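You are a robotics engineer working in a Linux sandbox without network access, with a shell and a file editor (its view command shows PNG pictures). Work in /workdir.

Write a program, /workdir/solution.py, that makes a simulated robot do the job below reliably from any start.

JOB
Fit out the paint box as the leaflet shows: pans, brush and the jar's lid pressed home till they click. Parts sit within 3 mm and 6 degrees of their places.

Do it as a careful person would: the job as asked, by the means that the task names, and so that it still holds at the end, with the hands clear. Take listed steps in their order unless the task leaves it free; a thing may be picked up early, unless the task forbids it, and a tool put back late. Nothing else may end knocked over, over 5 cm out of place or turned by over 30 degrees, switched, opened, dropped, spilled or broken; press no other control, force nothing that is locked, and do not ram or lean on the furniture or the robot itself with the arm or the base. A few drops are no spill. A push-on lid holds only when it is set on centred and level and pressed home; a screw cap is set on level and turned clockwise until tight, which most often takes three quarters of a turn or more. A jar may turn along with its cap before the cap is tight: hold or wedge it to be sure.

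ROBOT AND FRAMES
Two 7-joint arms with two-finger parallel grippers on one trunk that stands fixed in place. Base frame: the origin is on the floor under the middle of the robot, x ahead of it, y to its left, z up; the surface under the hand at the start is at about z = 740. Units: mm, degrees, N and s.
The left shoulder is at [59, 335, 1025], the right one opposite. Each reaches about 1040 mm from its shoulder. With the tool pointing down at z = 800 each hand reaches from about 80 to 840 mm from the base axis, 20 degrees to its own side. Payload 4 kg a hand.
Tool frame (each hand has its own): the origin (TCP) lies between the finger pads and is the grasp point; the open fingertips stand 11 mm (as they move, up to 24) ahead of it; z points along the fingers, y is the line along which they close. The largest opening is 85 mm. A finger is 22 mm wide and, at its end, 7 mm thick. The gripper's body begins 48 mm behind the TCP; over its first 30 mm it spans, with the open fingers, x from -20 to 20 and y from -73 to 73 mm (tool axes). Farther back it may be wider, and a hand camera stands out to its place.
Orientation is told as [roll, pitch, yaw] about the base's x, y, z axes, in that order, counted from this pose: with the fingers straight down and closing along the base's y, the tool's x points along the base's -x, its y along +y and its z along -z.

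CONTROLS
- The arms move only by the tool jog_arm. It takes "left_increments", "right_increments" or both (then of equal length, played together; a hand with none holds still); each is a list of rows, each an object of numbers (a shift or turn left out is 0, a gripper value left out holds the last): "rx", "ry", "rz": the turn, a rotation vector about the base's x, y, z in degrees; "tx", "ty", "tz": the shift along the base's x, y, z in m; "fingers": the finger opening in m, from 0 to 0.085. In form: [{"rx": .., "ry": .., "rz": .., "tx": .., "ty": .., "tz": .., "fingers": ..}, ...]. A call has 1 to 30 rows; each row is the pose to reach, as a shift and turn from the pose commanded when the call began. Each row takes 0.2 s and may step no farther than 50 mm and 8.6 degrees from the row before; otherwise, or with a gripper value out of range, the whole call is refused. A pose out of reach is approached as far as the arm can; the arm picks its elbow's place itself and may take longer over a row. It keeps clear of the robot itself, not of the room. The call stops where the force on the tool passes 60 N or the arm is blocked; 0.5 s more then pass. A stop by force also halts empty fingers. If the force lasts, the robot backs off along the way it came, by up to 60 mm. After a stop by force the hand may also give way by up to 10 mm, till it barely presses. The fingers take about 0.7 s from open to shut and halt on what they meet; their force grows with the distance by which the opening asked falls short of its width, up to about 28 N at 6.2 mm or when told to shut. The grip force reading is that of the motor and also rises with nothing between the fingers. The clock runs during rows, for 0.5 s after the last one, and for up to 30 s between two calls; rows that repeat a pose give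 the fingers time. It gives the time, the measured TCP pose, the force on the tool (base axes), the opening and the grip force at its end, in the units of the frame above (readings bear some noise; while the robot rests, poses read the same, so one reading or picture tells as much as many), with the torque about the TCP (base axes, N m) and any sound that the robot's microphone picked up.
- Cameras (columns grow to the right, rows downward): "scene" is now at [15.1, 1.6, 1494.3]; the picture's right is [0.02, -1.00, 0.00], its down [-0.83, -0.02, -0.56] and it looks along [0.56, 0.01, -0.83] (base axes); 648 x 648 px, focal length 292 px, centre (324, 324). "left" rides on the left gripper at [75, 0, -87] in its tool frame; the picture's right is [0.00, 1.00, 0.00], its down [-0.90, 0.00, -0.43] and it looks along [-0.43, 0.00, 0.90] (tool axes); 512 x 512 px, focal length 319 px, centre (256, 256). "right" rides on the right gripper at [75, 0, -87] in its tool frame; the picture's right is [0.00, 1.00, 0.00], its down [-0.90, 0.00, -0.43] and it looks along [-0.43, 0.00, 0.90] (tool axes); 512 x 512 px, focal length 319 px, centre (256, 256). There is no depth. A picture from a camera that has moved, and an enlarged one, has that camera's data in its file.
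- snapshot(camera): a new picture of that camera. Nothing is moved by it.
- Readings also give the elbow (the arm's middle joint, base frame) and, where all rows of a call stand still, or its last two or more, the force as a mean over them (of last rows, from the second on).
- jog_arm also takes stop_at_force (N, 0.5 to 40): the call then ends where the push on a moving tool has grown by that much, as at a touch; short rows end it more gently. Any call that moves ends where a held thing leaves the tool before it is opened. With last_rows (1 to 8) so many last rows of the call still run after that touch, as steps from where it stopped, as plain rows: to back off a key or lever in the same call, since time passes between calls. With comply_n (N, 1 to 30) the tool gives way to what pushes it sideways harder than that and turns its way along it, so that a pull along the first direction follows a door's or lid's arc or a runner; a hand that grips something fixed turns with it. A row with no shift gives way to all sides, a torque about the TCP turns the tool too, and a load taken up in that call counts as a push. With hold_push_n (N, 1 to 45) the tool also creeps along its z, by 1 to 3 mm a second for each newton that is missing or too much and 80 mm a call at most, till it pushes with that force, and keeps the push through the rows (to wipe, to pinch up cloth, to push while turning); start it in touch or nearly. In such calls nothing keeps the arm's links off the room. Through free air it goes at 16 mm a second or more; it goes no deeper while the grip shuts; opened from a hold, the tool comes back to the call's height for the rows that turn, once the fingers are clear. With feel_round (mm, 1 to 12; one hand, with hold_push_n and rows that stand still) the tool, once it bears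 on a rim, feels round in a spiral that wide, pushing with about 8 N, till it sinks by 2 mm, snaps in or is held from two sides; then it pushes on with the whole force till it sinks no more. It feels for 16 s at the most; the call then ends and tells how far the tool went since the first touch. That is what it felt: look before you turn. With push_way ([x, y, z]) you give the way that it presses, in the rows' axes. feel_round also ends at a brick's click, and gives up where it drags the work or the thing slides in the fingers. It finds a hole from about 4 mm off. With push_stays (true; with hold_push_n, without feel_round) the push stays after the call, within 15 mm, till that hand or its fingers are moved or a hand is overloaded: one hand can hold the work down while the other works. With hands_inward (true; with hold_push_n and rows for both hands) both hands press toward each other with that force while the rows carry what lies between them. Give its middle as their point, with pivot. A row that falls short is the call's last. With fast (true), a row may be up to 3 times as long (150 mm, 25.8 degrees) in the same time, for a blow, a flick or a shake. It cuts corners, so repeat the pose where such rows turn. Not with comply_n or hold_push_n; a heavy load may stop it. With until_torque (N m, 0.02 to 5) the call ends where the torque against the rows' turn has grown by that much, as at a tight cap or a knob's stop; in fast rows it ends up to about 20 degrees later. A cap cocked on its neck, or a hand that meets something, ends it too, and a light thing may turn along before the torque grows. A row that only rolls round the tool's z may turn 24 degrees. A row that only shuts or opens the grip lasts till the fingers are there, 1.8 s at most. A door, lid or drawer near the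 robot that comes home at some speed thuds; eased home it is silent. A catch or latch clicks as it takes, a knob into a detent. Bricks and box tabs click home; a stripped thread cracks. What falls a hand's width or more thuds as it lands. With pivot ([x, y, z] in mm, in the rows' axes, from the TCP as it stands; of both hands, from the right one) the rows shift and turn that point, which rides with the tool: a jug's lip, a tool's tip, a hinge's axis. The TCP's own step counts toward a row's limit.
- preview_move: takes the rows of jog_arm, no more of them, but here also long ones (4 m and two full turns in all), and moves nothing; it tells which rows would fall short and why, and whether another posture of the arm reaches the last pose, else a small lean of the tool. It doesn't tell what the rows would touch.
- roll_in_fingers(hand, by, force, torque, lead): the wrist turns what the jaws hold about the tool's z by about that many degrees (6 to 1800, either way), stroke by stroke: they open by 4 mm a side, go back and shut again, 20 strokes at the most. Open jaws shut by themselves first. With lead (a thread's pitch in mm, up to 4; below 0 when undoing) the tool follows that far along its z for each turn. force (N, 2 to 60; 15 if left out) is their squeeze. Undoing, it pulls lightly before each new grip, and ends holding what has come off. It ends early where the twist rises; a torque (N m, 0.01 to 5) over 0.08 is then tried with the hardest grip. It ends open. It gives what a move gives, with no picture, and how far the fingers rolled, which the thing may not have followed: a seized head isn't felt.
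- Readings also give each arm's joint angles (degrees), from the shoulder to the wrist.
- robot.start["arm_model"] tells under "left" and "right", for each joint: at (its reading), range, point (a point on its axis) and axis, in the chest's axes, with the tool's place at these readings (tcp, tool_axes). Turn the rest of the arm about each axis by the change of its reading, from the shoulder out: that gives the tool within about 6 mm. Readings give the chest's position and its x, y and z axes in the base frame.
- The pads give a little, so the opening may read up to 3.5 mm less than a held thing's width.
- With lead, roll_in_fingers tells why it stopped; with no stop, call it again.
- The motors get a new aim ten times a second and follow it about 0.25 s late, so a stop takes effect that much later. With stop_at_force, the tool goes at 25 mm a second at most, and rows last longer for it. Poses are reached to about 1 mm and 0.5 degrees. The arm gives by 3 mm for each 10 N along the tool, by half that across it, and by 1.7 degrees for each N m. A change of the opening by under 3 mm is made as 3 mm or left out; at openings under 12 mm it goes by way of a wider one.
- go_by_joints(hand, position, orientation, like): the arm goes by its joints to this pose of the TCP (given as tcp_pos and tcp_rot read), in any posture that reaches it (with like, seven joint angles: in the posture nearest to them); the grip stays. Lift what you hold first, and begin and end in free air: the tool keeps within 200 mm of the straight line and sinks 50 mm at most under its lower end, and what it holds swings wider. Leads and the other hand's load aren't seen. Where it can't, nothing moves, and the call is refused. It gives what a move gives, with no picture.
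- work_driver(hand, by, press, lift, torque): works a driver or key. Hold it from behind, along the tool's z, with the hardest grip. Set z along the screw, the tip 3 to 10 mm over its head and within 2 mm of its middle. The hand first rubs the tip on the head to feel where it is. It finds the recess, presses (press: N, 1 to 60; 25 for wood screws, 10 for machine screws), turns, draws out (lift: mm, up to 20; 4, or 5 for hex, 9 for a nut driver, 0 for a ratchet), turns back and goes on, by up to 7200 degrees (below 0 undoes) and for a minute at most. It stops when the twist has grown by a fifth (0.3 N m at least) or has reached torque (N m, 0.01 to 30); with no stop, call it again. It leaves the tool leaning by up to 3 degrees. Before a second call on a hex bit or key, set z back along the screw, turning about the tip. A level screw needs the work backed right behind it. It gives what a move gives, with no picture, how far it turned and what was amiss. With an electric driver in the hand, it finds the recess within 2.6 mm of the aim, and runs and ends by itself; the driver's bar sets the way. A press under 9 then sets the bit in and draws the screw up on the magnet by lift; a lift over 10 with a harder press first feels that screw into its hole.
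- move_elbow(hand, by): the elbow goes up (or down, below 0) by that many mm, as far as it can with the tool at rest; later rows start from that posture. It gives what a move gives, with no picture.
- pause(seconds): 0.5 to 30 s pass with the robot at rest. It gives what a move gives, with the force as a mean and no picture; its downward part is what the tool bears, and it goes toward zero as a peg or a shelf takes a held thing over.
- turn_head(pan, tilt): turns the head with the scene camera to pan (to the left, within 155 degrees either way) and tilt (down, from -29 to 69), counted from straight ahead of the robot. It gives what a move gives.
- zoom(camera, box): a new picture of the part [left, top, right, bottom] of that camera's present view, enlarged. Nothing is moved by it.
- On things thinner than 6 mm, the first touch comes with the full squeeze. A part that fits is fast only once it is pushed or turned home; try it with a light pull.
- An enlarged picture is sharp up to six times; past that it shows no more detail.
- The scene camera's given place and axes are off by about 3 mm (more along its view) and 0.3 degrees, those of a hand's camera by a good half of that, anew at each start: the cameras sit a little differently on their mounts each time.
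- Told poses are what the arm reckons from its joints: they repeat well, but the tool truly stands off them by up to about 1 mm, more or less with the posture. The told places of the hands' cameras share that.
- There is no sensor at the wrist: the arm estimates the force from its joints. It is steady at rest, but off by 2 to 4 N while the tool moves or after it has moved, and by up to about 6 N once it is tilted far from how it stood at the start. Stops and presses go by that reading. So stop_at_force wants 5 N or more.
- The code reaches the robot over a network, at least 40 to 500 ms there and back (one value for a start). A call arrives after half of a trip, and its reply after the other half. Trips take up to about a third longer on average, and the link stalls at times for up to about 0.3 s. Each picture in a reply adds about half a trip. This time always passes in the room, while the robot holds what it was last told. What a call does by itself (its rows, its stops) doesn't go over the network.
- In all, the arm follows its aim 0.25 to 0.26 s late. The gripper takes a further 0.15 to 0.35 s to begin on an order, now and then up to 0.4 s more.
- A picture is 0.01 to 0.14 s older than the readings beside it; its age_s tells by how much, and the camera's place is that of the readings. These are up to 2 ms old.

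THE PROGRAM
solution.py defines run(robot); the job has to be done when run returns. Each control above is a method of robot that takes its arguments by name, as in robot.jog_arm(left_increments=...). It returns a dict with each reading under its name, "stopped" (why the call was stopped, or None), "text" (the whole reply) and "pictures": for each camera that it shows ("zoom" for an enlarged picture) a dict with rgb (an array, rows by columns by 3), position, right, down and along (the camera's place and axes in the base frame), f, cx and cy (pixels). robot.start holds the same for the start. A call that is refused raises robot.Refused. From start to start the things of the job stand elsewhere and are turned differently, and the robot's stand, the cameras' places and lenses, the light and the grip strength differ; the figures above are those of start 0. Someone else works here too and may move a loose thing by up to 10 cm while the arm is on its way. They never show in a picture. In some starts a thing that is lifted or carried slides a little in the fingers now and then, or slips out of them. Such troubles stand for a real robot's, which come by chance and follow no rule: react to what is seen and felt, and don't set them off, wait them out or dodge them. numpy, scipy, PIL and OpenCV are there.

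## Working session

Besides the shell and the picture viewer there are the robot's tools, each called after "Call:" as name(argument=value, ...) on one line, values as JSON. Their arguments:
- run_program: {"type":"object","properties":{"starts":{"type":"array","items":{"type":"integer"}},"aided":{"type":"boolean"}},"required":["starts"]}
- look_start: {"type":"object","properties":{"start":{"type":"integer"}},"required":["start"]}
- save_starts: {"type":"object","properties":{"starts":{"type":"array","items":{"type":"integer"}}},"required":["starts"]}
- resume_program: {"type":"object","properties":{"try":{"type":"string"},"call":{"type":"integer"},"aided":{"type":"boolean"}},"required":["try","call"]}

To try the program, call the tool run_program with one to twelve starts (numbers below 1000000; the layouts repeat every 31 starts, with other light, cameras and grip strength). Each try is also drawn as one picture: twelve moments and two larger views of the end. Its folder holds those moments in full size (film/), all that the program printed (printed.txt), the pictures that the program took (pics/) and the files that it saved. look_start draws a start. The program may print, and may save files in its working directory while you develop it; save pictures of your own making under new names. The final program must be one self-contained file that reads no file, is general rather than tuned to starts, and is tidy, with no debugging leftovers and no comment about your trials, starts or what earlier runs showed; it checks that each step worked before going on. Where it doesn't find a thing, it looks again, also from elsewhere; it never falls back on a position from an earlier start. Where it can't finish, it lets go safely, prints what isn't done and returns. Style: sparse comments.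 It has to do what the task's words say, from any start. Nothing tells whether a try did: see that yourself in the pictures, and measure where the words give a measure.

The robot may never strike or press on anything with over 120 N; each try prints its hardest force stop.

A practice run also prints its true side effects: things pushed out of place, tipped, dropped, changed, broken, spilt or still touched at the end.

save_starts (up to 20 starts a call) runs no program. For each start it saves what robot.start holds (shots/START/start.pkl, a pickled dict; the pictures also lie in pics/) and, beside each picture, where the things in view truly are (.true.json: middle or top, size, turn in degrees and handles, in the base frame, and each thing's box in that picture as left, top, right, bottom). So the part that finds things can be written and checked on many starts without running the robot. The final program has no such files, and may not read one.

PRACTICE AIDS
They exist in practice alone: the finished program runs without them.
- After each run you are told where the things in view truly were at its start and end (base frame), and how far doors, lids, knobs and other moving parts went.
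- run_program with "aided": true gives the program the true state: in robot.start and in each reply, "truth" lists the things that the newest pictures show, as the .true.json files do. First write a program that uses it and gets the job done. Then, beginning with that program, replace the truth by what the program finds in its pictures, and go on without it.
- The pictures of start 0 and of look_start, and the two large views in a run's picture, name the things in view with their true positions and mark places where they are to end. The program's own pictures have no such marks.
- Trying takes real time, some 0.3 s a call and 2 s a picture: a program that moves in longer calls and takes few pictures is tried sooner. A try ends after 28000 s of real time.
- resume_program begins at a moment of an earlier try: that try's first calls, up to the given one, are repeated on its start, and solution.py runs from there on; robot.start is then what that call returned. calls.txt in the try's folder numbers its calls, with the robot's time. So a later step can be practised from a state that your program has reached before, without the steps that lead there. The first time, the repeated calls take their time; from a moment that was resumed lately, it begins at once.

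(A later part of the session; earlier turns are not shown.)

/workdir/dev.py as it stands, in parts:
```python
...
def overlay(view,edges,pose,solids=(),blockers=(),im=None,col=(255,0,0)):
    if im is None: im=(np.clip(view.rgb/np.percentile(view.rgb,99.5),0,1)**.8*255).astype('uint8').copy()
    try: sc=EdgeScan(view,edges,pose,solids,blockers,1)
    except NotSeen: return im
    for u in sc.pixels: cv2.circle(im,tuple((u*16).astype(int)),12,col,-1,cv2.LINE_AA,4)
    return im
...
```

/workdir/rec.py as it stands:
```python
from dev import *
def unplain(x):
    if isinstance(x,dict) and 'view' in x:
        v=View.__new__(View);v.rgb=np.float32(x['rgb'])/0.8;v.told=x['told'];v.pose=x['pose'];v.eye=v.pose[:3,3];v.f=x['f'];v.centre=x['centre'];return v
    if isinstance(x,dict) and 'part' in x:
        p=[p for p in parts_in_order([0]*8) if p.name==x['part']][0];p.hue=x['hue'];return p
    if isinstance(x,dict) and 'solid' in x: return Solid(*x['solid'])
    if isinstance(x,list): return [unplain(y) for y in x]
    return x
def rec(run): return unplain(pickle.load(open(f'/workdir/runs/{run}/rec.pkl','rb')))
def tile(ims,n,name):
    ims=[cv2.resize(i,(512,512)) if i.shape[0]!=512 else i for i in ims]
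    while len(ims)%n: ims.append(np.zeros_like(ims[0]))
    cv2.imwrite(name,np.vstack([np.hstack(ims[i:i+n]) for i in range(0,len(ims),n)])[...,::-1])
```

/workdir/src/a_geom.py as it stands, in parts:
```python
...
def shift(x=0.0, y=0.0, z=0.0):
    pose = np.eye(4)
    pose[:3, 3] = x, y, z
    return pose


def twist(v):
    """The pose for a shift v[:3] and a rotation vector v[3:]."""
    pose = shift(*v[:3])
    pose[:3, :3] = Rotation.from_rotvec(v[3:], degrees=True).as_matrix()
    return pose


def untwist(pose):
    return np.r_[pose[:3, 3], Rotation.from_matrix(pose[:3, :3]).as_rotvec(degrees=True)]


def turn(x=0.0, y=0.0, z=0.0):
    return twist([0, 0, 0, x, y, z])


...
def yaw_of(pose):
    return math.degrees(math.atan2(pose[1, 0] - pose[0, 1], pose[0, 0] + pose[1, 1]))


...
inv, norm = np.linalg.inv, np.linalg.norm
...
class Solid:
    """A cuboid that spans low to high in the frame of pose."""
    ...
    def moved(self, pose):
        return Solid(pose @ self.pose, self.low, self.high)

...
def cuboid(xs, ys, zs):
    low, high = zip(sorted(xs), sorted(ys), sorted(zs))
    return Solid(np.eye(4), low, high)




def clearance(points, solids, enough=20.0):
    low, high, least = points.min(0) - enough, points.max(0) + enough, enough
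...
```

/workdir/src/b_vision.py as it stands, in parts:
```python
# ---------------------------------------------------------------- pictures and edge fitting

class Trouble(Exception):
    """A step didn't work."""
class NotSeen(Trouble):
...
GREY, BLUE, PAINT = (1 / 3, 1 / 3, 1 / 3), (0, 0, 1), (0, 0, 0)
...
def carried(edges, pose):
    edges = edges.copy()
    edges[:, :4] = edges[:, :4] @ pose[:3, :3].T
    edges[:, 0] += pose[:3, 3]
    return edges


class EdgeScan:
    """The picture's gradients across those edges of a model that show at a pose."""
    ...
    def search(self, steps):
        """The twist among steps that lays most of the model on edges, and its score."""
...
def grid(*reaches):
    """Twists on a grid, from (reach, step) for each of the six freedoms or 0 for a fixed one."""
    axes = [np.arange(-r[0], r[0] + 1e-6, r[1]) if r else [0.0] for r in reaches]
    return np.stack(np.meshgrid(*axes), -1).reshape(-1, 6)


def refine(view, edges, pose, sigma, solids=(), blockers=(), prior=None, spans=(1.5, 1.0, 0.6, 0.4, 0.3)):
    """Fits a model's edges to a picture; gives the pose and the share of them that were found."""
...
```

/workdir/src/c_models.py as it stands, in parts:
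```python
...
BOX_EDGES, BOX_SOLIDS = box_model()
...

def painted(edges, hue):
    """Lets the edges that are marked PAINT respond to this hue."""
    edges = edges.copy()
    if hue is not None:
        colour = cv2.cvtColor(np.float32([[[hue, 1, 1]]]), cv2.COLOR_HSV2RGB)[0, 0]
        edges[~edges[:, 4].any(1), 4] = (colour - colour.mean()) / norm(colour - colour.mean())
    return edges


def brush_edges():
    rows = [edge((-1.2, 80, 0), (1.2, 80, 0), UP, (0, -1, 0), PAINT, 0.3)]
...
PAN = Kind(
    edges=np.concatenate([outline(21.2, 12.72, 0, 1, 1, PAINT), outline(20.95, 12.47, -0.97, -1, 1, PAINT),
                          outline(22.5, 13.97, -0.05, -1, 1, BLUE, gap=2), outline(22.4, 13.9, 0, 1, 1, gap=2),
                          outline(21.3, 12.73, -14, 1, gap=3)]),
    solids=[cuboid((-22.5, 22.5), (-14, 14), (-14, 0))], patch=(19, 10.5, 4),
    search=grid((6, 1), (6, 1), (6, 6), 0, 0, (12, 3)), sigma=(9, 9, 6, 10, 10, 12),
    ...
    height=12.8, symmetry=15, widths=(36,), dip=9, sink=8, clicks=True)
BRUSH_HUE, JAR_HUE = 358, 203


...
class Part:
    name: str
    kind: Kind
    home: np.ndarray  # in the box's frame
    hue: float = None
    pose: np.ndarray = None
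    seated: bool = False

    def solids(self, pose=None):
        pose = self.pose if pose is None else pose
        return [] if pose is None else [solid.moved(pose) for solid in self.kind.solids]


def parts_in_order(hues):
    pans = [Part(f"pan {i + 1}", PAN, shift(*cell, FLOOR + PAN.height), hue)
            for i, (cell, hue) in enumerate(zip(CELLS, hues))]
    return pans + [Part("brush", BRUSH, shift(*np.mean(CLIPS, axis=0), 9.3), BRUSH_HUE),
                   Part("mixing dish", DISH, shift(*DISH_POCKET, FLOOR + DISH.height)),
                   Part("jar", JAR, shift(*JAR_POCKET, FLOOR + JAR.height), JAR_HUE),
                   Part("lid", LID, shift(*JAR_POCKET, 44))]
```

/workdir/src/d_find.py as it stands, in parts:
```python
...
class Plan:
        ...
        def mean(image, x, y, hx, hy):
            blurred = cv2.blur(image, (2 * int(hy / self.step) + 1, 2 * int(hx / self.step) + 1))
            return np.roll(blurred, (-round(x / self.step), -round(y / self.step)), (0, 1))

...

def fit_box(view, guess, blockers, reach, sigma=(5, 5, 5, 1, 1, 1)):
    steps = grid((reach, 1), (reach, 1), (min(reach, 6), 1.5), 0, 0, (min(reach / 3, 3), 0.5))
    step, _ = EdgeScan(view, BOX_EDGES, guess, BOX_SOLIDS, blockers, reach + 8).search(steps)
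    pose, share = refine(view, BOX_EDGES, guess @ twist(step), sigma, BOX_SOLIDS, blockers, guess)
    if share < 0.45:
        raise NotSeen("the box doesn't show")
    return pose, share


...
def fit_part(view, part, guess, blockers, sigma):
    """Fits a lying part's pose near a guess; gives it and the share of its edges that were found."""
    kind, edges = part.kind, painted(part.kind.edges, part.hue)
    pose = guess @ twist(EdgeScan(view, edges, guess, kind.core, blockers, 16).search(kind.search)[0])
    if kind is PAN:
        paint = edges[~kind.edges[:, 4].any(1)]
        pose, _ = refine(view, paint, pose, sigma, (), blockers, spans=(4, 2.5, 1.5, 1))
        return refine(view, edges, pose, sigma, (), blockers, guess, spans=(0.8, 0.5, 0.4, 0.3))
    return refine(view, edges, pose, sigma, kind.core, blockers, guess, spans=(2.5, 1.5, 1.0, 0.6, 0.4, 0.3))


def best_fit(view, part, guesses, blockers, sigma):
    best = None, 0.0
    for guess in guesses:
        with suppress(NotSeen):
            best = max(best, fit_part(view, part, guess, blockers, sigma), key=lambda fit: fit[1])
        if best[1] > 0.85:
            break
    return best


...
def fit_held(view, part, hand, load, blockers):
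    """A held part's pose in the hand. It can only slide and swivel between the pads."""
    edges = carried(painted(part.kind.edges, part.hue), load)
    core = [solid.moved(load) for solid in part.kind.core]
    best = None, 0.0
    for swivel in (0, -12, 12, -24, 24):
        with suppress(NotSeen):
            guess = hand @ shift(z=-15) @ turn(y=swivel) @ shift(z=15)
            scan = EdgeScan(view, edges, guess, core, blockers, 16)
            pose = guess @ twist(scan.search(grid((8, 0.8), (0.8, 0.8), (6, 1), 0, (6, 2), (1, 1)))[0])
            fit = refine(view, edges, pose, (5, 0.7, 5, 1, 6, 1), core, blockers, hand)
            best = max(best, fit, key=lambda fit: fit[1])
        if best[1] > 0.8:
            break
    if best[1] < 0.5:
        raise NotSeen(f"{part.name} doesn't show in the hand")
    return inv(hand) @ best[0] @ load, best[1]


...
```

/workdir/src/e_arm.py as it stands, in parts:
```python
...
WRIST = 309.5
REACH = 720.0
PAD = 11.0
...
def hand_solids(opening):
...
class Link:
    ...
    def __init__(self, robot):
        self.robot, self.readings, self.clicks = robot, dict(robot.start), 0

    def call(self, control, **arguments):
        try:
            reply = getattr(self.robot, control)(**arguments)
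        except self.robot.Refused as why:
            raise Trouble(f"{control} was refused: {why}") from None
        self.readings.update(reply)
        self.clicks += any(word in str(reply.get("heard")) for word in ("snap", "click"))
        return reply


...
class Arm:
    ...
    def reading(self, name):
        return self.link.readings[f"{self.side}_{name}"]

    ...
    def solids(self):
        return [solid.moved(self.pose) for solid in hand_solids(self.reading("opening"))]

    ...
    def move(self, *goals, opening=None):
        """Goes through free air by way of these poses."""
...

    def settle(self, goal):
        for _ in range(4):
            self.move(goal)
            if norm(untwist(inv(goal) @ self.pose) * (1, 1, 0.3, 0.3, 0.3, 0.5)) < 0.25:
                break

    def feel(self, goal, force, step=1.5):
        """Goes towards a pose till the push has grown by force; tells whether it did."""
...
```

Call:
run_program(starts=[0,4], aided=true)

```text
start 0: the program ran to its end; ended at 232 s after 145 calls; force stops 0; side effects: none; picture: runs/015_start0/film.png
truly, at the start (base frame, mm): mixing dish middle [732.0, -421.0, 754.0], turned 19.0 degrees; water jar middle [647.0, -308.0, 765.0], turned -80.0 degrees; paint pan middle [626.0, 125.0, 753.0], turned -87.0 degrees; paint pan middle [756.0, 78.0, 753.0], turned 64.0 degrees; paint pan middle [583.0, 338.0, 747.0], turned 168.0 degrees; paint pan middle [744.0, 299.0, 751.0], turned -164.0 degrees; paint pan middle [595.0, 241.0, 753.0], turned 149.0 degrees; paint pan middle [514.0, -48.0, 753.0], turned -75.0 degrees; paint pan middle [744.0, 172.0, 753.0], turned -12.0 degrees; paint pan middle [473.0, 222.0, 753.0], turned -16.0 degrees; jar lid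 middle [587.0, -427.0, 752.0], turned 31.0 degrees; travel brush middle [537.0, -350.0, 758.0], turned -90.0 degrees; paint parts board middle [623.0, -90.0, 749.0], turned -90.0 degrees; paint box middle [643.0, -90.0, 753.0], turned -90.0 degrees; teal stitched napkin middle [586.0, 502.0, 741.0], its own corners [[718.0, 381.0, 741.0], [709.0, 625.0, 742.0], [462.0, 618.0, 741.0], [471.0, 374.0, 743.0]], 100% lying open
truly, at the end (base frame, mm): mixing dish middle [732.0, -421.0, 754.0], turned 19.0 degrees; water jar middle [647.0, -308.0, 765.0], turned -80.0 degrees; paint pan middle [626.0, 125.0, 753.0], turned -87.0 degrees; paint pan middle [756.0, 78.0, 753.0], turned 64.0 degrees; paint pan middle [583.0, 338.0, 747.0], turned 168.0 degrees; paint pan middle [744.0, 299.0, 751.0], turned -164.0 degrees; paint pan middle [595.0, 241.0, 753.0], turned 149.0 degrees; paint pan middle [514.0, -48.0, 753.0], turned -75.0 degrees; paint pan middle [744.0, 172.0, 753.0], turned -12.0 degrees; paint pan middle [473.0, 222.0, 753.0], turned -16.0 degrees; jar lid middle [587.0, -427.0, 752.0], turned 31.0 degrees; travel brush middle [537.0, -350.0, 758.0], turned -90.0 degrees; teal stitched napkin middle [586.0, 502.0, 741.0], its own corners [[718.0, 381.0, 741.0], [709.0, 625.0, 742.0], [462.0, 618.0, 741.0], [471.0, 374.0, 743.0]], 100% lying open
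one [-0.26  0.12] [0.31 0.41] [0.76 0.74]
two [0.05 0.2 ] [0.39 0.36] [0.84 0.76]
settle [-0.01 -0.07] [0.44 0.34] [0.78 0.63]
first [0.24 0.01] [0.34 0.48] [1.04 0.95]

start 4: the program ran to its end; ended at 218 s after 146 calls; force stops 0; side effects: none; picture: runs/015_start4/film.png
truly, at the start (base frame, mm): mixing dish middle [728.0, -286.0, 754.0], turned -59.0 degrees; water jar middle [645.0, -150.0, 765.0], turned 19.0 degrees; paint pan middle [628.0, 261.0, 753.0], turned -96.0 degrees; paint pan middle [698.0, 262.0, 753.0], turned 18.0 degrees; paint pan middle [576.0, 312.0, 753.0], turned -116.0 degrees; paint pan middle [755.0, 401.0, 753.0], turned -115.0 degrees; paint pan middle [475.0, 306.0, 753.0], turned -135.0 degrees; paint pan middle [477.0, 381.0, 753.0], turned 23.0 degrees; paint pan middle [752.0, 288.0, 753.0], turned -157.0 degrees; paint pan middle [507.0, 99.0, 753.0], turned 170.0 degrees; jar lid middle [632.0, -309.0, 752.0], turned 63.0 degrees; travel brush middle [537.0, -200.0, 758.0], turned -90.0 degrees; paint parts board middle [623.0, 60.0, 749.0], turned -90.0 degrees; paint box middle [643.0, 60.0, 753.0], turned -90.0 degrees; paint box leaflet middle [901.0, 21.0, 873.0], turned -90.0 degrees
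truly, at the end (base frame, mm): mixing dish middle [728.0, -286.0, 754.0], turned -59.0 degrees; water jar middle [645.0, -150.0, 765.0], turned 19.0 degrees; paint pan middle [628.0, 261.0, 753.0], turned -96.0 degrees; paint pan middle [698.0, 262.0, 753.0], turned 18.0 degrees; paint pan middle [576.0, 312.0, 753.0], turned -116.0 degrees; paint pan middle [755.0, 401.0, 753.0], turned -115.0 degrees; paint pan middle [475.0, 306.0, 753.0], turned -135.0 degrees; paint pan middle [477.0, 381.0, 753.0], turned 23.0 degrees; paint pan middle [752.0, 288.0, 753.0], turned -157.0 degrees; paint pan middle [507.0, 99.0, 753.0], turned 170.0 degrees; jar lid middle [632.0, -309.0, 752.0], turned 63.0 degrees; travel brush middle [537.0, -200.0, 758.0], turned -90.0 degrees; teal stitched napkin middle [586.0, 652.0, 741.0], its own corners [[718.0, 531.0, 741.0], [709.0, 775.0, 742.0], [462.0, 768.0, 741.0], [471.0, 524.0, 743.0]], 100% lying open
one [-0.31  0.04] [0.53 0.44] [1.09 0.8 ]
two [-0.03 -0.05] [0.36 0.42] [0.74 0.77]
settle [-0.13 -0.01] [0.31 0.5 ] [0.78 1.13]
first [ 0.23 -0.07] [0.57 0.49] [1.51 0.93]
```

```bash
cd /workdir; python3 - <<'E'
import re
def sub(f,a,b,n=1):
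    s=open(f).read(); assert s.count(a)>=1,(f,a); open(f,'w').write(s.replace(a,b) if n==0 else s.replace(a,b,n))
A,B,C,D,Ee,F=['src/a_geom.py','src/b_vision.py','src/c_models.py','src/d_find.py','src/e_arm.py','src/f_job.py']
sub(A,"    return Solid(np.eye(4), low, high)\n\n\n\n\n","    return Solid(np.eye(4), low, high)\n\n\n")
sub(B,"# ---------------------------------------------------------------- pictures and edge fitting","\n\n# ---------------------------------------------------------------- pictures and edge fitting")
# box fit with extra edges
sub(D,'''def fit_box(view, guess, blockers, reach, sigma=(5, 5, 5, 1, 1, 1)):
    steps = grid((reach, 1), (reach, 1), (min(reach, 6), 1.5), 0, 0, (min(reach / 3, 3), 0.5))
    step, _ = EdgeScan(view, BOX_EDGES, guess, BOX_SOLIDS, blockers, reach + 8).search(steps)
    pose, share = refine(view, BOX_EDGES, guess @ twist(step), sigma, BOX_SOLIDS, blockers, guess)
''','''def fit_box(view, guess, blockers, reach, sigma=(5, 5, 5, 1, 1, 1), contents=()):
    edges = np.concatenate([BOX_EDGES] + [carried(part.edges[::2], part.home) for part in contents if part.kind is PAN])
    solids = BOX_SOLIDS + [solid for part in contents for solid in part.solids(part.home)]
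    steps = grid((reach, 1), (reach, 1), (reach // 3 * 1.5, 1.5), 0, 0, (min(reach // 3, 3), 0.5))
    step, _ = EdgeScan(view, edges, guess, solids, blockers, reach + 8).search(steps)
    pose, share = refine(view, edges, guess @ twist(step), sigma, solids, blockers, guess)
''')
sub(D,"(reach // 3 * 1.5, 1.5)","(min(reach // 3, 4) * 1.5, 1.5)")
sub(C,'''def painted(edges, hue):
    """Lets the edges that are marked PAINT respond to this hue."""
    edges = edges.copy()
    if hue is not None:
        colour = cv2.cvtColor(np.float32([[[hue, 1, 1]]]), cv2.COLOR_HSV2RGB)[0, 0]
        edges[~edges[:, 4].any(1), 4] = (colour - colour.mean()) / norm(colour - colour.mean())
    return edges


''','')
sub(C,'''    seated: bool = False

''','''    seated: bool = False

    @cached_property
    def edges(self):
        """The kind's edges; those marked PAINT respond to the part's hue."""
        edges = self.kind.edges.copy()
        if self.hue is not None:
            colour = cv2.cvtColor(np.float32([[[self.hue, 1, 1]]]), cv2.COLOR_HSV2RGB)[0, 0]
            edges[~edges[:, 4].any(1), 4] = (colour - colour.mean()) / norm(colour - colour.mean())
        return edges

''')
sub(D,"part.kind, painted(part.kind.edges, part.hue)","part.kind, part.edges")
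sub(D,"carried(painted(part.kind.edges, part.hue), load)","carried(part.edges, load)")
sub(D,'''    best = None, 0.0
    for swivel in (0, -12, 12, -24, 24):''','''    best, merit = None, 0.45
    for swivel in (0, -12, 12, -24, 24):''')
sub(D,'''            fit = refine(view, edges, pose, (5, 0.7, 5, 1, 6, 1), core, blockers, hand)
            best = max(best, fit, key=lambda fit: fit[1])
        if best[1] > 0.8:
            break
    if best[1] < 0.5:
        raise NotSeen(f"{part.name} doesn't show in the hand")
    return inv(hand) @ best[0] @ load, best[1]''','''            pose, share = refine(view, edges, pose, (5, 0.7, 5, 1, 4, 1), core, blockers, hand)
            share -= abs(untwist(inv(hand) @ pose)[4]) / 120
            if share > merit:
                best, merit = pose, share
        if merit > 0.8:
            break
    if best is None:
        raise NotSeen(f"{part.name} doesn't show in the hand")
    return inv(hand) @ best @ load, merit''')
sub(Ee,'''    def settle(self, goal):
        for _ in range(4):
            self.move(goal)
            if norm(untwist(inv(goal) @ self.pose) * (1, 1, 0.3, 0.3, 0.3, 0.5)) < 0.25:
                break

''','')
sub(Ee,'''        return [solid.moved(self.pose) for solid in hand_solids(self.reading("opening"))]''','''        return [solid.moved(self.pose) for solid in hand_solids(self.reading("opening") + 2)]''')
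sub(Ee,'''        self.clicks += any(word in str(reply.get("heard")) for word in ("snap", "click"))
''','''        heard = str(reply.get("heard"))
        self.clicks += "snap" in heard or "click" in heard
        self.pops += "pop" in heard
''')
sub(Ee,'''        self.robot, self.readings, self.clicks = robot, dict(robot.start), 0''','''        self.robot, self.readings = robot, dict(robot.start)
        self.clicks = self.pops = 0''')
sub(Ee,"REACH = 720.0","REACH = 724.0")
E
cat > a4.py <<'E'
from rec import *
H=[47,23,358,333,261,225,185,115]
for run in ('014_start0','014_start4','014_start7'):
  R=rec(run);B=[(n,a,r) for n,name,a,r in R if name=='fit_box' and r is not None]
  P=parts_in_order(H);box0=shift(*B[4][2][0][:2,3],746)@turn(z=yaw_of(B[4][2][0]));out=[]
  for n,a,r in B[9:]:
    view,guess,bl=a[:3]
    seated=[p for p in P[:8] if any(norm(s.pose[:3,3]-(guess@p.home)[:3,3])<3 for s in bl[8:])]
    bl2=[s for s in bl if not any(norm(s.pose[:3,3]-(guess@p.home)[:3,3])<3 for p in seated)]
    b,q=fit_box(view,box0,bl2,2,(1.5,1.5,.7,.2,.2,.4),seated)
    out.append(f"{len(seated)} {untwist(r[0])[[0,1,5]]} -> {untwist(b)[[0,1,2,5]]} {q:.2f}")
  print(run,untwist(box0));print('\n'.join(out[-10:]))
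E
export OMP_NUM_THREADS=1 OPENBLAS_NUM_THREADS=1; python3 a4.py
```

```text
Traceback (most recent call last):
  File "/workdir/a4.py", line 10, in <module>
    b,q=fit_box(view,box0,bl2,2,(1.5,1.5,.7,.2,.2,.4),seated)
        ~~~~~~~^^^^^^^^^^^^^^^^^^^^^^^^^^^^^^^^^^^^^^^^^^^^^^
  File "sol", line 478, in fit_box
dev.NotSeen: the box doesn't show
```

```bash
cd /workdir; export OMP_NUM_THREADS=1 OPENBLAS_NUM_THREADS=1; cat > a4.py <<'E'
from rec import *
import re
H=[47,23,358,333,261,225,185,115]
for run in ('014_start0','014_start4','014_start7'):
  R=rec(run);B=[(n,a,r) for n,name,a,r in R if name=='fit_box' and r is not None and n>25]
  P=parts_in_order(H);box0=B[0][1][1];out=[]
  for n,a,r in B:
    view,guess,bl=a[:3]
    seated=[p for p in P[:8] if any(norm(s.pose[:3,3]-(guess@p.home)[:3,3])<3 for s in bl[8:])]
    bl2=[s for s in bl if not any(norm(s.pose[:3,3]-(guess@p.home)[:3,3])<3 for p in seated)]
    try: b,q=fit_box(view,box0,bl2,2,(1.5,1.5,.7,.2,.2,.4),seated)
    except NotSeen: b,q=np.eye(4),0
    out.append(f"{n} {len(seated)} {untwist(r[0])[[0,1,5]]} -> {untwist(b)[[0,1,2,5]]} {q:.2f}")
  print(run,untwist(box0));print('\n'.join(out[-11:]))
E
python3 a4.py
```

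```text
014_start0 [642.37 -90.11 746.     0.     0.     0.1 ]
135 4 [643.9  -90.06  -0.03] -> [643.88 -90.07 746.3    0.03] 0.67
146 4 [644.4  -90.07  -0.04] -> [644.96 -89.62 745.64   0.46] 0.69
156 5 [644.15 -90.05  -0.04] -> [644.66 -89.59 745.8    0.09] 0.71
168 4 [643.25 -89.89   0.13] -> [641.7  -90.94 745.3    0.09] 0.78
178 5 [643.34 -89.62   0.13] -> [641.54 -90.92 744.9    0.01] 0.77
188 5 [643.15 -89.91   0.14] -> [642.06 -90.95 745.16   0.02] 0.73
198 6 [642.25 -90.54  -0.04] -> [640.73 -91.84 745.16  -0.18] 0.73
224 6 [642.18 -90.57   0.  ] -> [640.78 -91.16 745.6   -0.04] 0.73
234 7 [642.18 -90.97   0.02] -> [641.27 -91.84 746.32  -0.09] 0.72
244 7 [644.19 -90.99   0.21] -> [644.1  -91.2  746.1   -0.19] 0.68
254 8 [644.82 -90.13  -0.06] -> [643.6  -91.33 745.6   -0.07] 0.68
014_start4 [642.89  60.25 746.     0.     0.     0.11]
101 4 [643.56  60.16  -0.32] -> [641.76  60.73 745.32  -0.2 ] 0.60
112 4 [644.39  59.88  -0.28] -> [642.83  60.84 746.3   -0.15] 0.58
122 5 [644.69  60.51  -0.23] -> [642.78  61.42 746.36  -0.15] 0.61
132 5 [644.75  60.35  -0.12] -> [643.85  61.07 746.21  -0.11] 0.62
140 6 [644.9   60.3   -0.28] -> [643.4   61.95 745.77  -0.15] 0.62
150 6 [645.05  59.87  -0.17] -> [643.61  61.14 746.42  -0.09] 0.62
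157 7 [644.94  59.68  -0.28] -> [643.9   61.37 746.25  -0.02] 0.58
168 7 [644.1   59.58  -0.05] -> [644.52  59.93 747.28   0.1 ] 0.59
178 8 [645.93  59.94   0.11] -> [644.24  59.62 746.61   0.13] 0.67
188 8 [643.47  60.77   0.12] -> [643.91  60.92 747.98   0.02] 0.55
197 8 [643.62  60.9    0.14] -> [644.06  60.14 747.52  -0.05] 0.60
014_start7 [692.63  60.29 746.     0.     0.     0.23]
169 6 [692.79  58.89  -0.16] -> [690.98  58.74 746.92   0.07] 0.67
196 6 [693.41  58.91   0.09] -> [694.26  60.42 747.6    0.22] 0.57
206 7 [693.24  58.89   0.28] -> [0. 0. 0. 0.] 0.00
217 6 [693.32  60.46   0.37] -> [694.23  60.62 747.55   0.43] 0.56
227 7 [693.82  60.23   0.38] -> [694.2   61.01 747.23   0.45] 0.53
237 7 [695.93  59.39   0.4 ] -> [694.06  60.62 747.58   0.42] 0.53
245 8 [695.99  59.36   0.39] -> [694.27  60.85 747.43   0.52] 0.52
256 7 [695.93  59.63   0.31] -> [694.42  60.63 747.63   0.49] 0.58
266 8 [693.64  59.81   0.28] -> [694.09  61.03 747.06   0.49] 0.47
276 8 [693.19  61.28   0.36] -> [694.83  62.01 747.73   0.2 ] 0.54
286 8 [693.72  60.95   0.29] -> [694.91  62.   747.42   0.02] 0.46
```

```bash
cd /workdir; export OMP_NUM_THREADS=1 OPENBLAS_NUM_THREADS=1; cat > a4.py <<'E'
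from rec import *
import re
H=[47,23,358,333,261,225,185,115];ims=[]
def local(view,box,bl,seated,sig):
    edges=BOX_EDGES;solids=BOX_SOLIDS+[s for p in seated for s in p.solids(p.home)]
    pose,q=refine(view,edges,box,sig,solids,bl,spans=(2,1.5,1,.6,.4,.3))
    return pose,q,solids
for run in ('014_start0','014_start4','014_start7'):
  R=rec(run);P=parts_in_order(H);box0=[a for n,name,a,r in R if name=='fit_box' and n>25][0][1];print(run,untwist(box0))
  for i,(n,name,a,r) in enumerate(R):
    if name=='fit_held' and R[i-1][1]=='fit_box' and a[1].kind is PAN:
      view,part,hand,load,bl=a;k=int(part.name[-1])-1
      nx=[x for x in R[i+1:] if x[1]=='fit_closely'][0];ref=nx[3][0][:2,3]
      bl=[s.moved(hand) for s in hand_solids(47)]+part.solids(hand@r[0])
      o=f"{n} pan{k+1} yaw{yaw_of(hand):4.0f} calib {(box0@P[k].home)[:2,3]-ref} whole {(R[i-1][3][0]@P[k].home)[:2,3]-ref}"
      try:
        b,q=refine(R[i-1][2][0],BOX_EDGES,box0,(1,1,.3,.1,.1,.3),BOX_SOLIDS,R[i-1][2][2]);o+=f" fixed {(b@P[k].home)[:2,3]-ref} {q:.2f}"
        b,q,so=local(view,box0,bl,P[:k],(1.5,1.5,.2,.1,.1,.3));o+=f" zoom {(b@P[k].home)[:2,3]-ref} {q:.2f}"
        if run=='014_start4': ims.append(overlay(view,BOX_EDGES,b,so,bl))
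      except NotSeen: pass
      print(o)
tile(ims[:6],3,'v/a.png')
E
python3 a4.py
```

```text
014_start0 [642.37 -90.11 746.     0.     0.     0.1 ]
32 pan1 yaw  90 calib [-1.29 -0.64] whole [-0.25 -0.29] fixed [0.34 0.35] 0.66 zoom [-0.29 -0.49] 0.55
59 pan2 yaw  90 calib [-1.26 -0.06] whole [0.13 0.03] fixed [0.36 0.15] 0.67 zoom [-0.03 -0.18] 0.55
79 pan3 yaw  90 calib [-1.42  0.09] whole [ 0.18 -0.5 ] fixed [-0.5  -0.37] 0.42 zoom [ 0.05 -0.44] 0.54
105 pan3 yaw -90 calib [-0.83 -0.38] whole [-0.12 -0.32] fixed [-0.91 -0.92] 0.76 zoom [0.05 0.2 ] 0.62
126 pan4 yaw  90 calib [-1.61 -0.27] whole [-0.11 -0.1 ] fixed [0.39 0.02] 0.68 zoom [ 0.02 -0.14] 0.53
147 pan5 yaw  90 calib [-1.79  0.16] whole [0.24 0.09] fixed [-3.14  0.77] 0.40 zoom [0.44 0.23] 0.45
169 pan5 yaw -90 calib [-1.08  0.12] whole [-0.18  0.36] fixed [-1.48 -0.17] 0.71 zoom [-0.06  0.52] 0.61
189 pan6 yaw -90 calib [0.13 1.38] whole [0.93 1.65] fixed [0.06 1.09] 0.70 zoom [1.04 1.78] 0.74
225 pan7 yaw -90 calib [0.28 1.56] whole [-0.06  1.06] fixed [1.22 0.69] 0.57 zoom [0.32 1.07] 0.80
245 pan8 yaw -90 calib [0.47 0.67] whole [ 2.5  -0.11] fixed [ 1.74 -0.3 ] 0.71 zoom [0.66 0.01] 0.57
014_start4 [642.89  60.25 746.     0.     0.     0.11]
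32 pan1 yaw  90 calib [-1.01 -0.91] whole [-0.24  0.01] fixed [-1.7   1.51] 0.63 zoom [-0.29 -0.53] 0.58
52 pan2 yaw  89 calib [-0.86 -0.67] whole [-0.04 -0.21] fixed [-1.51  1.05] 0.65 zoom [-0.28 -0.59] 0.53
72 pan3 yaw  90 calib [-1.22 -0.48] whole [-0.12 -0.55] fixed [-1.56  1.32] 0.67 zoom [-0.23 -0.67] 0.53
92 pan4 yaw  90 calib [-1.61 -0.08] whole [-0.1  -0.38] fixed [-1.45  1.84] 0.69 zoom [-0.16 -0.55] 0.53
113 pan5 yaw  89 calib [-1.64 -0.78] whole [-0.2 -1.5] fixed [-1.87 -0.38] 0.63 zoom [-0.25 -1.74] 0.51
133 pan6 yaw  90 calib [-1.71 -0.25] whole [ 0.01 -0.36] fixed [-1.08  0.38] 0.65 zoom [ 0.01 -0.63] 0.58
151 pan7 yaw  89 calib [-1.81  0.29] whole [ 0.01 -0.34] fixed [-1.59  1.09] 0.69 zoom [ 0.17 -0.39] 0.63
169 pan8 yaw -90 calib [-1.01  1.01] whole [-0.04  0.15] fixed [-0.56  0.22] 0.52 zoom [0.08 0.99] 0.63
014_start7 [692.63  60.29 746.     0.     0.     0.23]
32 pan1 yaw  90 calib [-0.64  0.11] whole [-0.08  0.4 ] fixed [-1.92 -0.96] 0.69 zoom [ 0.07 -0.07] 0.60
67 pan2 yaw  90 calib [-0.76  0.34] whole [-0.04 -0.04] fixed [-1.69 -1.15] 0.63 zoom [ 0.14 -0.09] 0.56
88 pan3 yaw  90 calib [ 0.35 -0.25] whole [ 1.05 -1.66] fixed [-0.63 -2.49] 0.71 zoom [ 1.15 -1.49] 0.61
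108 pan4 yaw  90 calib [0.51 0.27] whole [ 0.26 -0.1 ] fixed [-1.67 -1.17] 0.60 zoom [ 0.2  -0.47] 0.64
128 pan5 yaw  90 calib [0.25 0.29] whole [-0.54 -0.77] fixed [-1.62 -1.31] 0.64 zoom [ 0.48 -0.69] 0.56
160 pan6 yaw  90 calib [0.28 0.5 ] whole [-0.38 -0.94] fixed [-0.04 -0.94] 0.52 zoom [ 0.7  -1.06] 0.47
197 pan7 yaw -90 calib [-0.8  -0.72] whole [-0.19 -2.21] fixed [-0.33 -0.97] 0.37 zoom [-0.28 -1.78] 0.59
218 pan7 yaw -90 calib [-1.24  1.36] whole [-0.33  1.64] fixed [-0.48  1.49] 0.39 zoom [0.05 0.61] 0.60
238 pan8 yaw -89 calib [-1.12  1.29] whole [2.57 0.54] fixed [-0.73  2.27] 0.40
257 pan8 yaw -90 calib [-0.83  0.68] whole [2.74 0.11] fixed [0.06 0.67] 0.43
```

View /workdir/v/a.png

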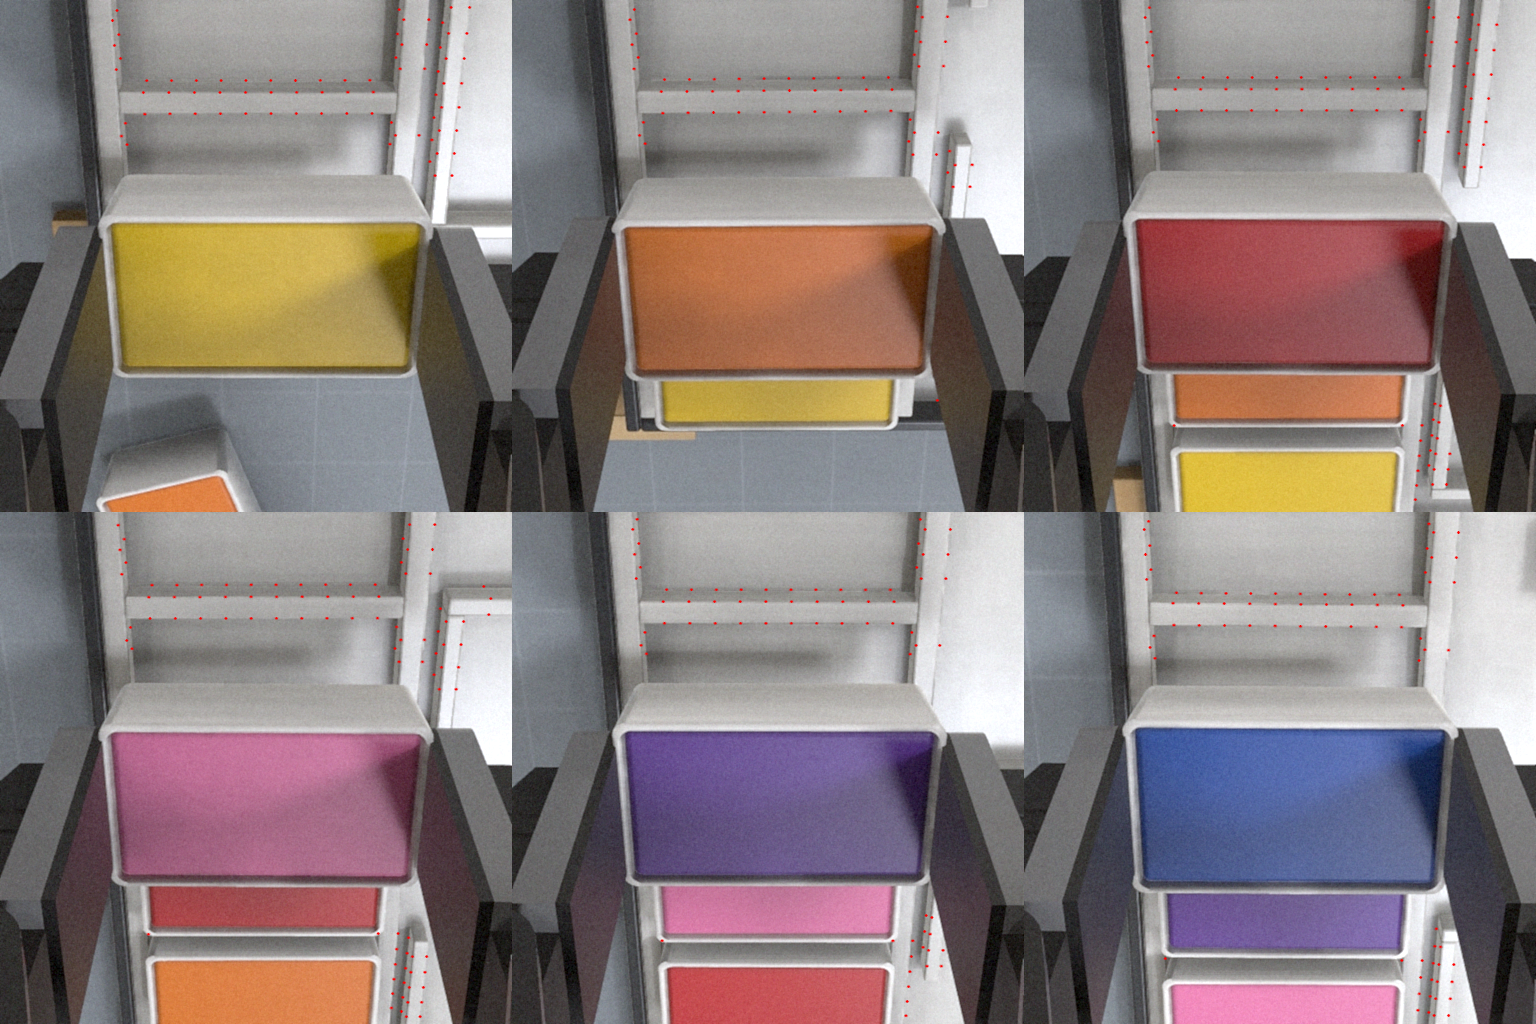

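```bash
cd /workdir; export OMP_NUM_THREADS=1 OPENBLAS_NUM_THREADS=1; python3 - <<'E'
def sub(f,a,b):
    s=open(f).read(); assert s.count(a)==1,(f,a); open(f,'w').write(s.replace(a,b))
sub('src/d_find.py','''    edges = np.concatenate([BOX_EDGES] + [carried(part.edges[::2], part.home) for part in contents if part.kind is PAN])
    solids = BOX_SOLIDS + [solid for part in contents for solid in part.solids(part.home)]
''','''    edges = np.concatenate([BOX_EDGES] + [carried(part.edges[PAN_PAINT][::2], part.home)
                                          for part in contents if part.kind is PAN])
    solids = BOX_SOLIDS + [solid for part in contents for solid in part.solids(shift(z=-1) @ part.home)]
''')
sub('src/d_find.py','''        paint = edges[~kind.edges[:, 4].any(1)]
        pose, _ = refine(view, paint, pose,''','''        pose, _ = refine(view, edges[PAN_PAINT], pose,''')
sub('src/c_models.py','''BRUSH_HUE, JAR_HUE = 358, 203
''','''PAN_PAINT = ~PAN.edges[:, 4].any(1)
BRUSH_HUE, JAR_HUE = 358, 203
''')
E
cat > a4.py <<'E'
from rec import *
H=[47,23,358,333,261,225,185,115];ims=[]
for run in ('014_start0','014_start4','014_start7'):
  R=rec(run);P=parts_in_order(H);box0=[a for n,name,a,r in R if name=='fit_box' and n>25][0][1];print(run,untwist(box0))
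  for i,(n,name,a,r) in enumerate(R):
    if name=='fit_held' and R[i-1][1]=='fit_box':
      view,part,hand,load,bl=a;k=int(part.name[-1])-1 if part.kind is PAN else 8
      nx=[x for x in R[i+1:] if x[1]=='fit_closely'][0];ref=nx[3][0][:2,3] if k<8 else (R[i-1][3][0]@P[k].home)[:2,3]
      bl=[s.moved(hand) for s in hand_solids(47)]+part.solids(hand@r[0])
      o=f"{n} {k+1} {yaw_of(hand):4.0f} old {(R[i-1][3][0]@P[k].home)[:2,3]-ref}"
      for nm,v in (('whole',R[i-1][2][0]),('zoom',view)):
       try:
        b,q=fit_box(v,box0,bl,3,(1.5,1.5,.3,.1,.1,.3),P[:k]);o+=f" {nm} {(b@P[k].home)[:2,3]-ref} z{b[2,3]-746:.1f} q{q:.2f}"
       except NotSeen as e: o+=' '+str(e)
      print(o)
E
python3 a4.py
```

```text
014_start0 [642.37 -90.11 746.     0.     0.     0.1 ]
32 1   90 old [-0.25 -0.29] whole [0.34 0.37] z-0.3 q0.66 zoom [-0.26 -0.49] z0.1 q0.55
59 2   90 old [0.13 0.03] whole [0.37 0.16] z-0.1 q0.66 zoom [-0.04 -0.18] z0.3 q0.47
79 3   90 old [ 0.18 -0.5 ] whole [-0.59 -0.38] z-0.3 q0.47 the box doesn't show
105 3  -90 old [-0.12 -0.32] whole [-0.91 -0.98] z-0.1 q0.74 zoom [-0.04 -0.21] z-0.1 q0.66
126 4   90 old [-0.11 -0.1 ] whole [0.42 0.04] z-0.1 q0.63 zoom [-0.14  0.06] z0.4 q0.51
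147 5   90 old [0.24 0.09] whole [1.04 0.97] z-0.2 q0.64 zoom [0.05 0.3 ] z0.4 q0.58
169 5  -90 old [-0.18  0.36] whole [-1.64 -0.7 ] z-0.4 q0.72 zoom [-0.13  0.46] z-0.0 q0.59
189 6  -90 old [0.93 1.65] whole [-0.09  0.7 ] z-0.4 q0.65 zoom [0.95 1.36] z-0.1 q0.65
225 7  -90 old [-0.06  1.06] whole [-1.3   0.55] z-0.2 q0.65 zoom [0.09 0.4 ] z-0.2 q0.78
245 8  -90 old [ 2.5  -0.11] whole [-1.04 -0.63] z-0.1 q0.75 zoom [ 0.22 -0.73] z-0.1 q0.71
014_start4 [642.89  60.25 746.     0.     0.     0.11]
32 1   90 old [-0.24  0.01] whole [-1.7   1.58] z-0.2 q0.65 zoom [ 0.74 -0.49] z-0.0 q0.57
52 2   89 old [-0.04 -0.21] whole [-1.51  1.06] z0.1 q0.63 zoom [ 0.91 -0.84] z0.6 q0.50
72 3   90 old [-0.12 -0.55] whole [-1.53  1.33] z0.1 q0.62 the box doesn't show
92 4   90 old [-0.1  -0.38] whole [-1.41  1.85] z0.0 q0.61 the box doesn't show
113 5   89 old [-0.2 -1.5] whole [-1.82 -0.37] z0.0 q0.56 the box doesn't show
133 6   90 old [ 0.01 -0.36] whole [-0.99  0.38] z-0.0 q0.60 the box doesn't show
151 7   89 old [ 0.01 -0.34] whole [-1.52  1.09] z0.1 q0.62 the box doesn't show
169 8  -90 old [-0.04  0.15] the box doesn't show zoom [-0.13  0.17] z-0.1 q0.72
189 9  -90 old [0. 0.] the box doesn't show zoom [0.06 0.11] z-0.0 q0.57
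014_start7 [692.63  60.29 746.     0.     0.     0.23]
32 1   90 old [-0.08  0.4 ] whole [-1.91 -0.98] z0.2 q0.70 zoom [ 0.97 -0.11] z-0.0 q0.63
67 2   90 old [-0.04 -0.04] whole [-1.71 -1.17] z0.1 q0.61 zoom [-0.14 -0.45] z0.5 q0.48
88 3   90 old [ 1.05 -1.66] whole [-0.58 -2.51] z0.2 q0.64 zoom [ 1.19 -1.46] z0.4 q0.56
108 4   90 old [ 0.26 -0.1 ] whole [-1.65 -1.18] z0.2 q0.55 zoom [ 0.25 -0.6 ] z0.6 q0.65
128 5   90 old [-0.54 -0.77] whole [-1.66 -1.31] z0.2 q0.61 zoom [-0.05 -0.51] z0.6 q0.53
160 6   90 old [-0.38 -0.94] whole [-1.78 -1.04] z0.1 q0.59 the box doesn't show
197 7  -90 old [-0.19 -2.21] the box doesn't show zoom [-0.37 -1.67] z-0.0 q0.65
218 7  -90 old [-0.33  1.64] the box doesn't show zoom [-0.    0.76] z-0.0 q0.66
238 8  -89 old [2.57 0.54] the box doesn't show zoom [0.06 0.28] z-0.1 q0.79
257 8  -90 old [2.74 0.11] the box doesn't show zoom [ 0.45 -0.02] z-0.1 q0.84
277 9  -90 old [0. 0.] the box doesn't show zoom [-0.13 -0.33] z0.0 q0.60
```

```bash
cd /workdir; export OMP_NUM_THREADS=1 OPENBLAS_NUM_THREADS=1; sed -i "s|      for nm,v in (('whole'|      w=R[i-1][2][0];w.pose=w.told@inv(view.told)@view.pose;w.eye=w.pose[:3,3]\n      for nm,v in (('whole'|; s/,('zoom',view)):/,):/" a4.py; python3 a4.py
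```

```text
014_start0 [642.37 -90.11 746.     0.     0.     0.1 ]
32 1   90 old [-0.25 -0.29] whole [-0.27 -0.31] z-0.1 q0.70
59 2   90 old [0.13 0.03] whole [0.07 0.02] z-0.1 q0.65
79 3   90 old [ 0.18 -0.5 ] whole [ 0.13 -0.41] z-0.1 q0.63
105 3  -90 old [-0.12 -0.32] whole [-0.07 -0.25] z-0.1 q0.73
126 4   90 old [-0.11 -0.1 ] whole [-0.14 -0.11] z0.0 q0.64
147 5   90 old [0.24 0.09] whole [0.18 0.19] z-0.0 q0.65
169 5  -90 old [-0.18  0.36] whole [-0.19  0.31] z-0.2 q0.77
189 6  -90 old [0.93 1.65] whole [0.94 1.41] z-0.1 q0.71
225 7  -90 old [-0.06  1.06] whole [-0.05  0.99] z-0.1 q0.72
245 8  -90 old [ 2.5  -0.11] whole [ 0.09 -0.4 ] z-0.2 q0.72
014_start4 [642.89  60.25 746.     0.     0.     0.11]
32 1   90 old [-0.24  0.01] whole [-0.29  0.  ] z-0.1 q0.69
52 2   89 old [-0.04 -0.21] whole [-0.17 -0.18] z-0.1 q0.64
72 3   90 old [-0.12 -0.55] whole [-0.25 -0.5 ] z0.1 q0.61
92 4   90 old [-0.1  -0.38] whole [-0.15 -0.36] z-0.0 q0.62
113 5   89 old [-0.2 -1.5] whole [-0.22 -1.49] z0.0 q0.56
133 6   90 old [ 0.01 -0.36] whole [-0.05 -0.35] z0.1 q0.59
151 7   89 old [ 0.01 -0.34] whole [ 0.02 -0.3 ] z0.0 q0.60
169 8  -90 old [-0.04  0.15] whole [-0.04  0.56] z-0.2 q0.65
189 9  -90 old [0. 0.] whole [-0.26  0.01] z-0.1 q0.60
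014_start7 [692.63  60.29 746.     0.     0.     0.23]
32 1   90 old [-0.08  0.4 ] whole [-0.05  0.34] z-0.3 q0.70
67 2   90 old [-0.04 -0.04] whole [-0.04 -0.04] z-0.2 q0.64
88 3   90 old [ 1.05 -1.66] whole [ 1.09 -1.66] z-0.1 q0.68
108 4   90 old [ 0.26 -0.1 ] whole [ 0.35 -0.12] z-0.1 q0.66
128 5   90 old [-0.54 -0.77] whole [-0.61 -0.61] z-0.2 q0.67
160 6   90 old [-0.38 -0.94] whole [-0.31 -0.77] z-0.1 q0.62
197 7  -90 old [-0.19 -2.21] whole [-0.09 -2.  ] z0.0 q0.66
218 7  -90 old [-0.33  1.64] whole [-0.29  1.64] z-0.1 q0.63
238 8  -89 old [2.57 0.54] whole [0.1  0.43] z-0.1 q0.59
257 8  -90 old [2.74 0.11] whole [0.06 0.17] z0.1 q0.64
277 9  -90 old [0. 0.] whole [-0.1  -0.28] z0.1 q0.54
```

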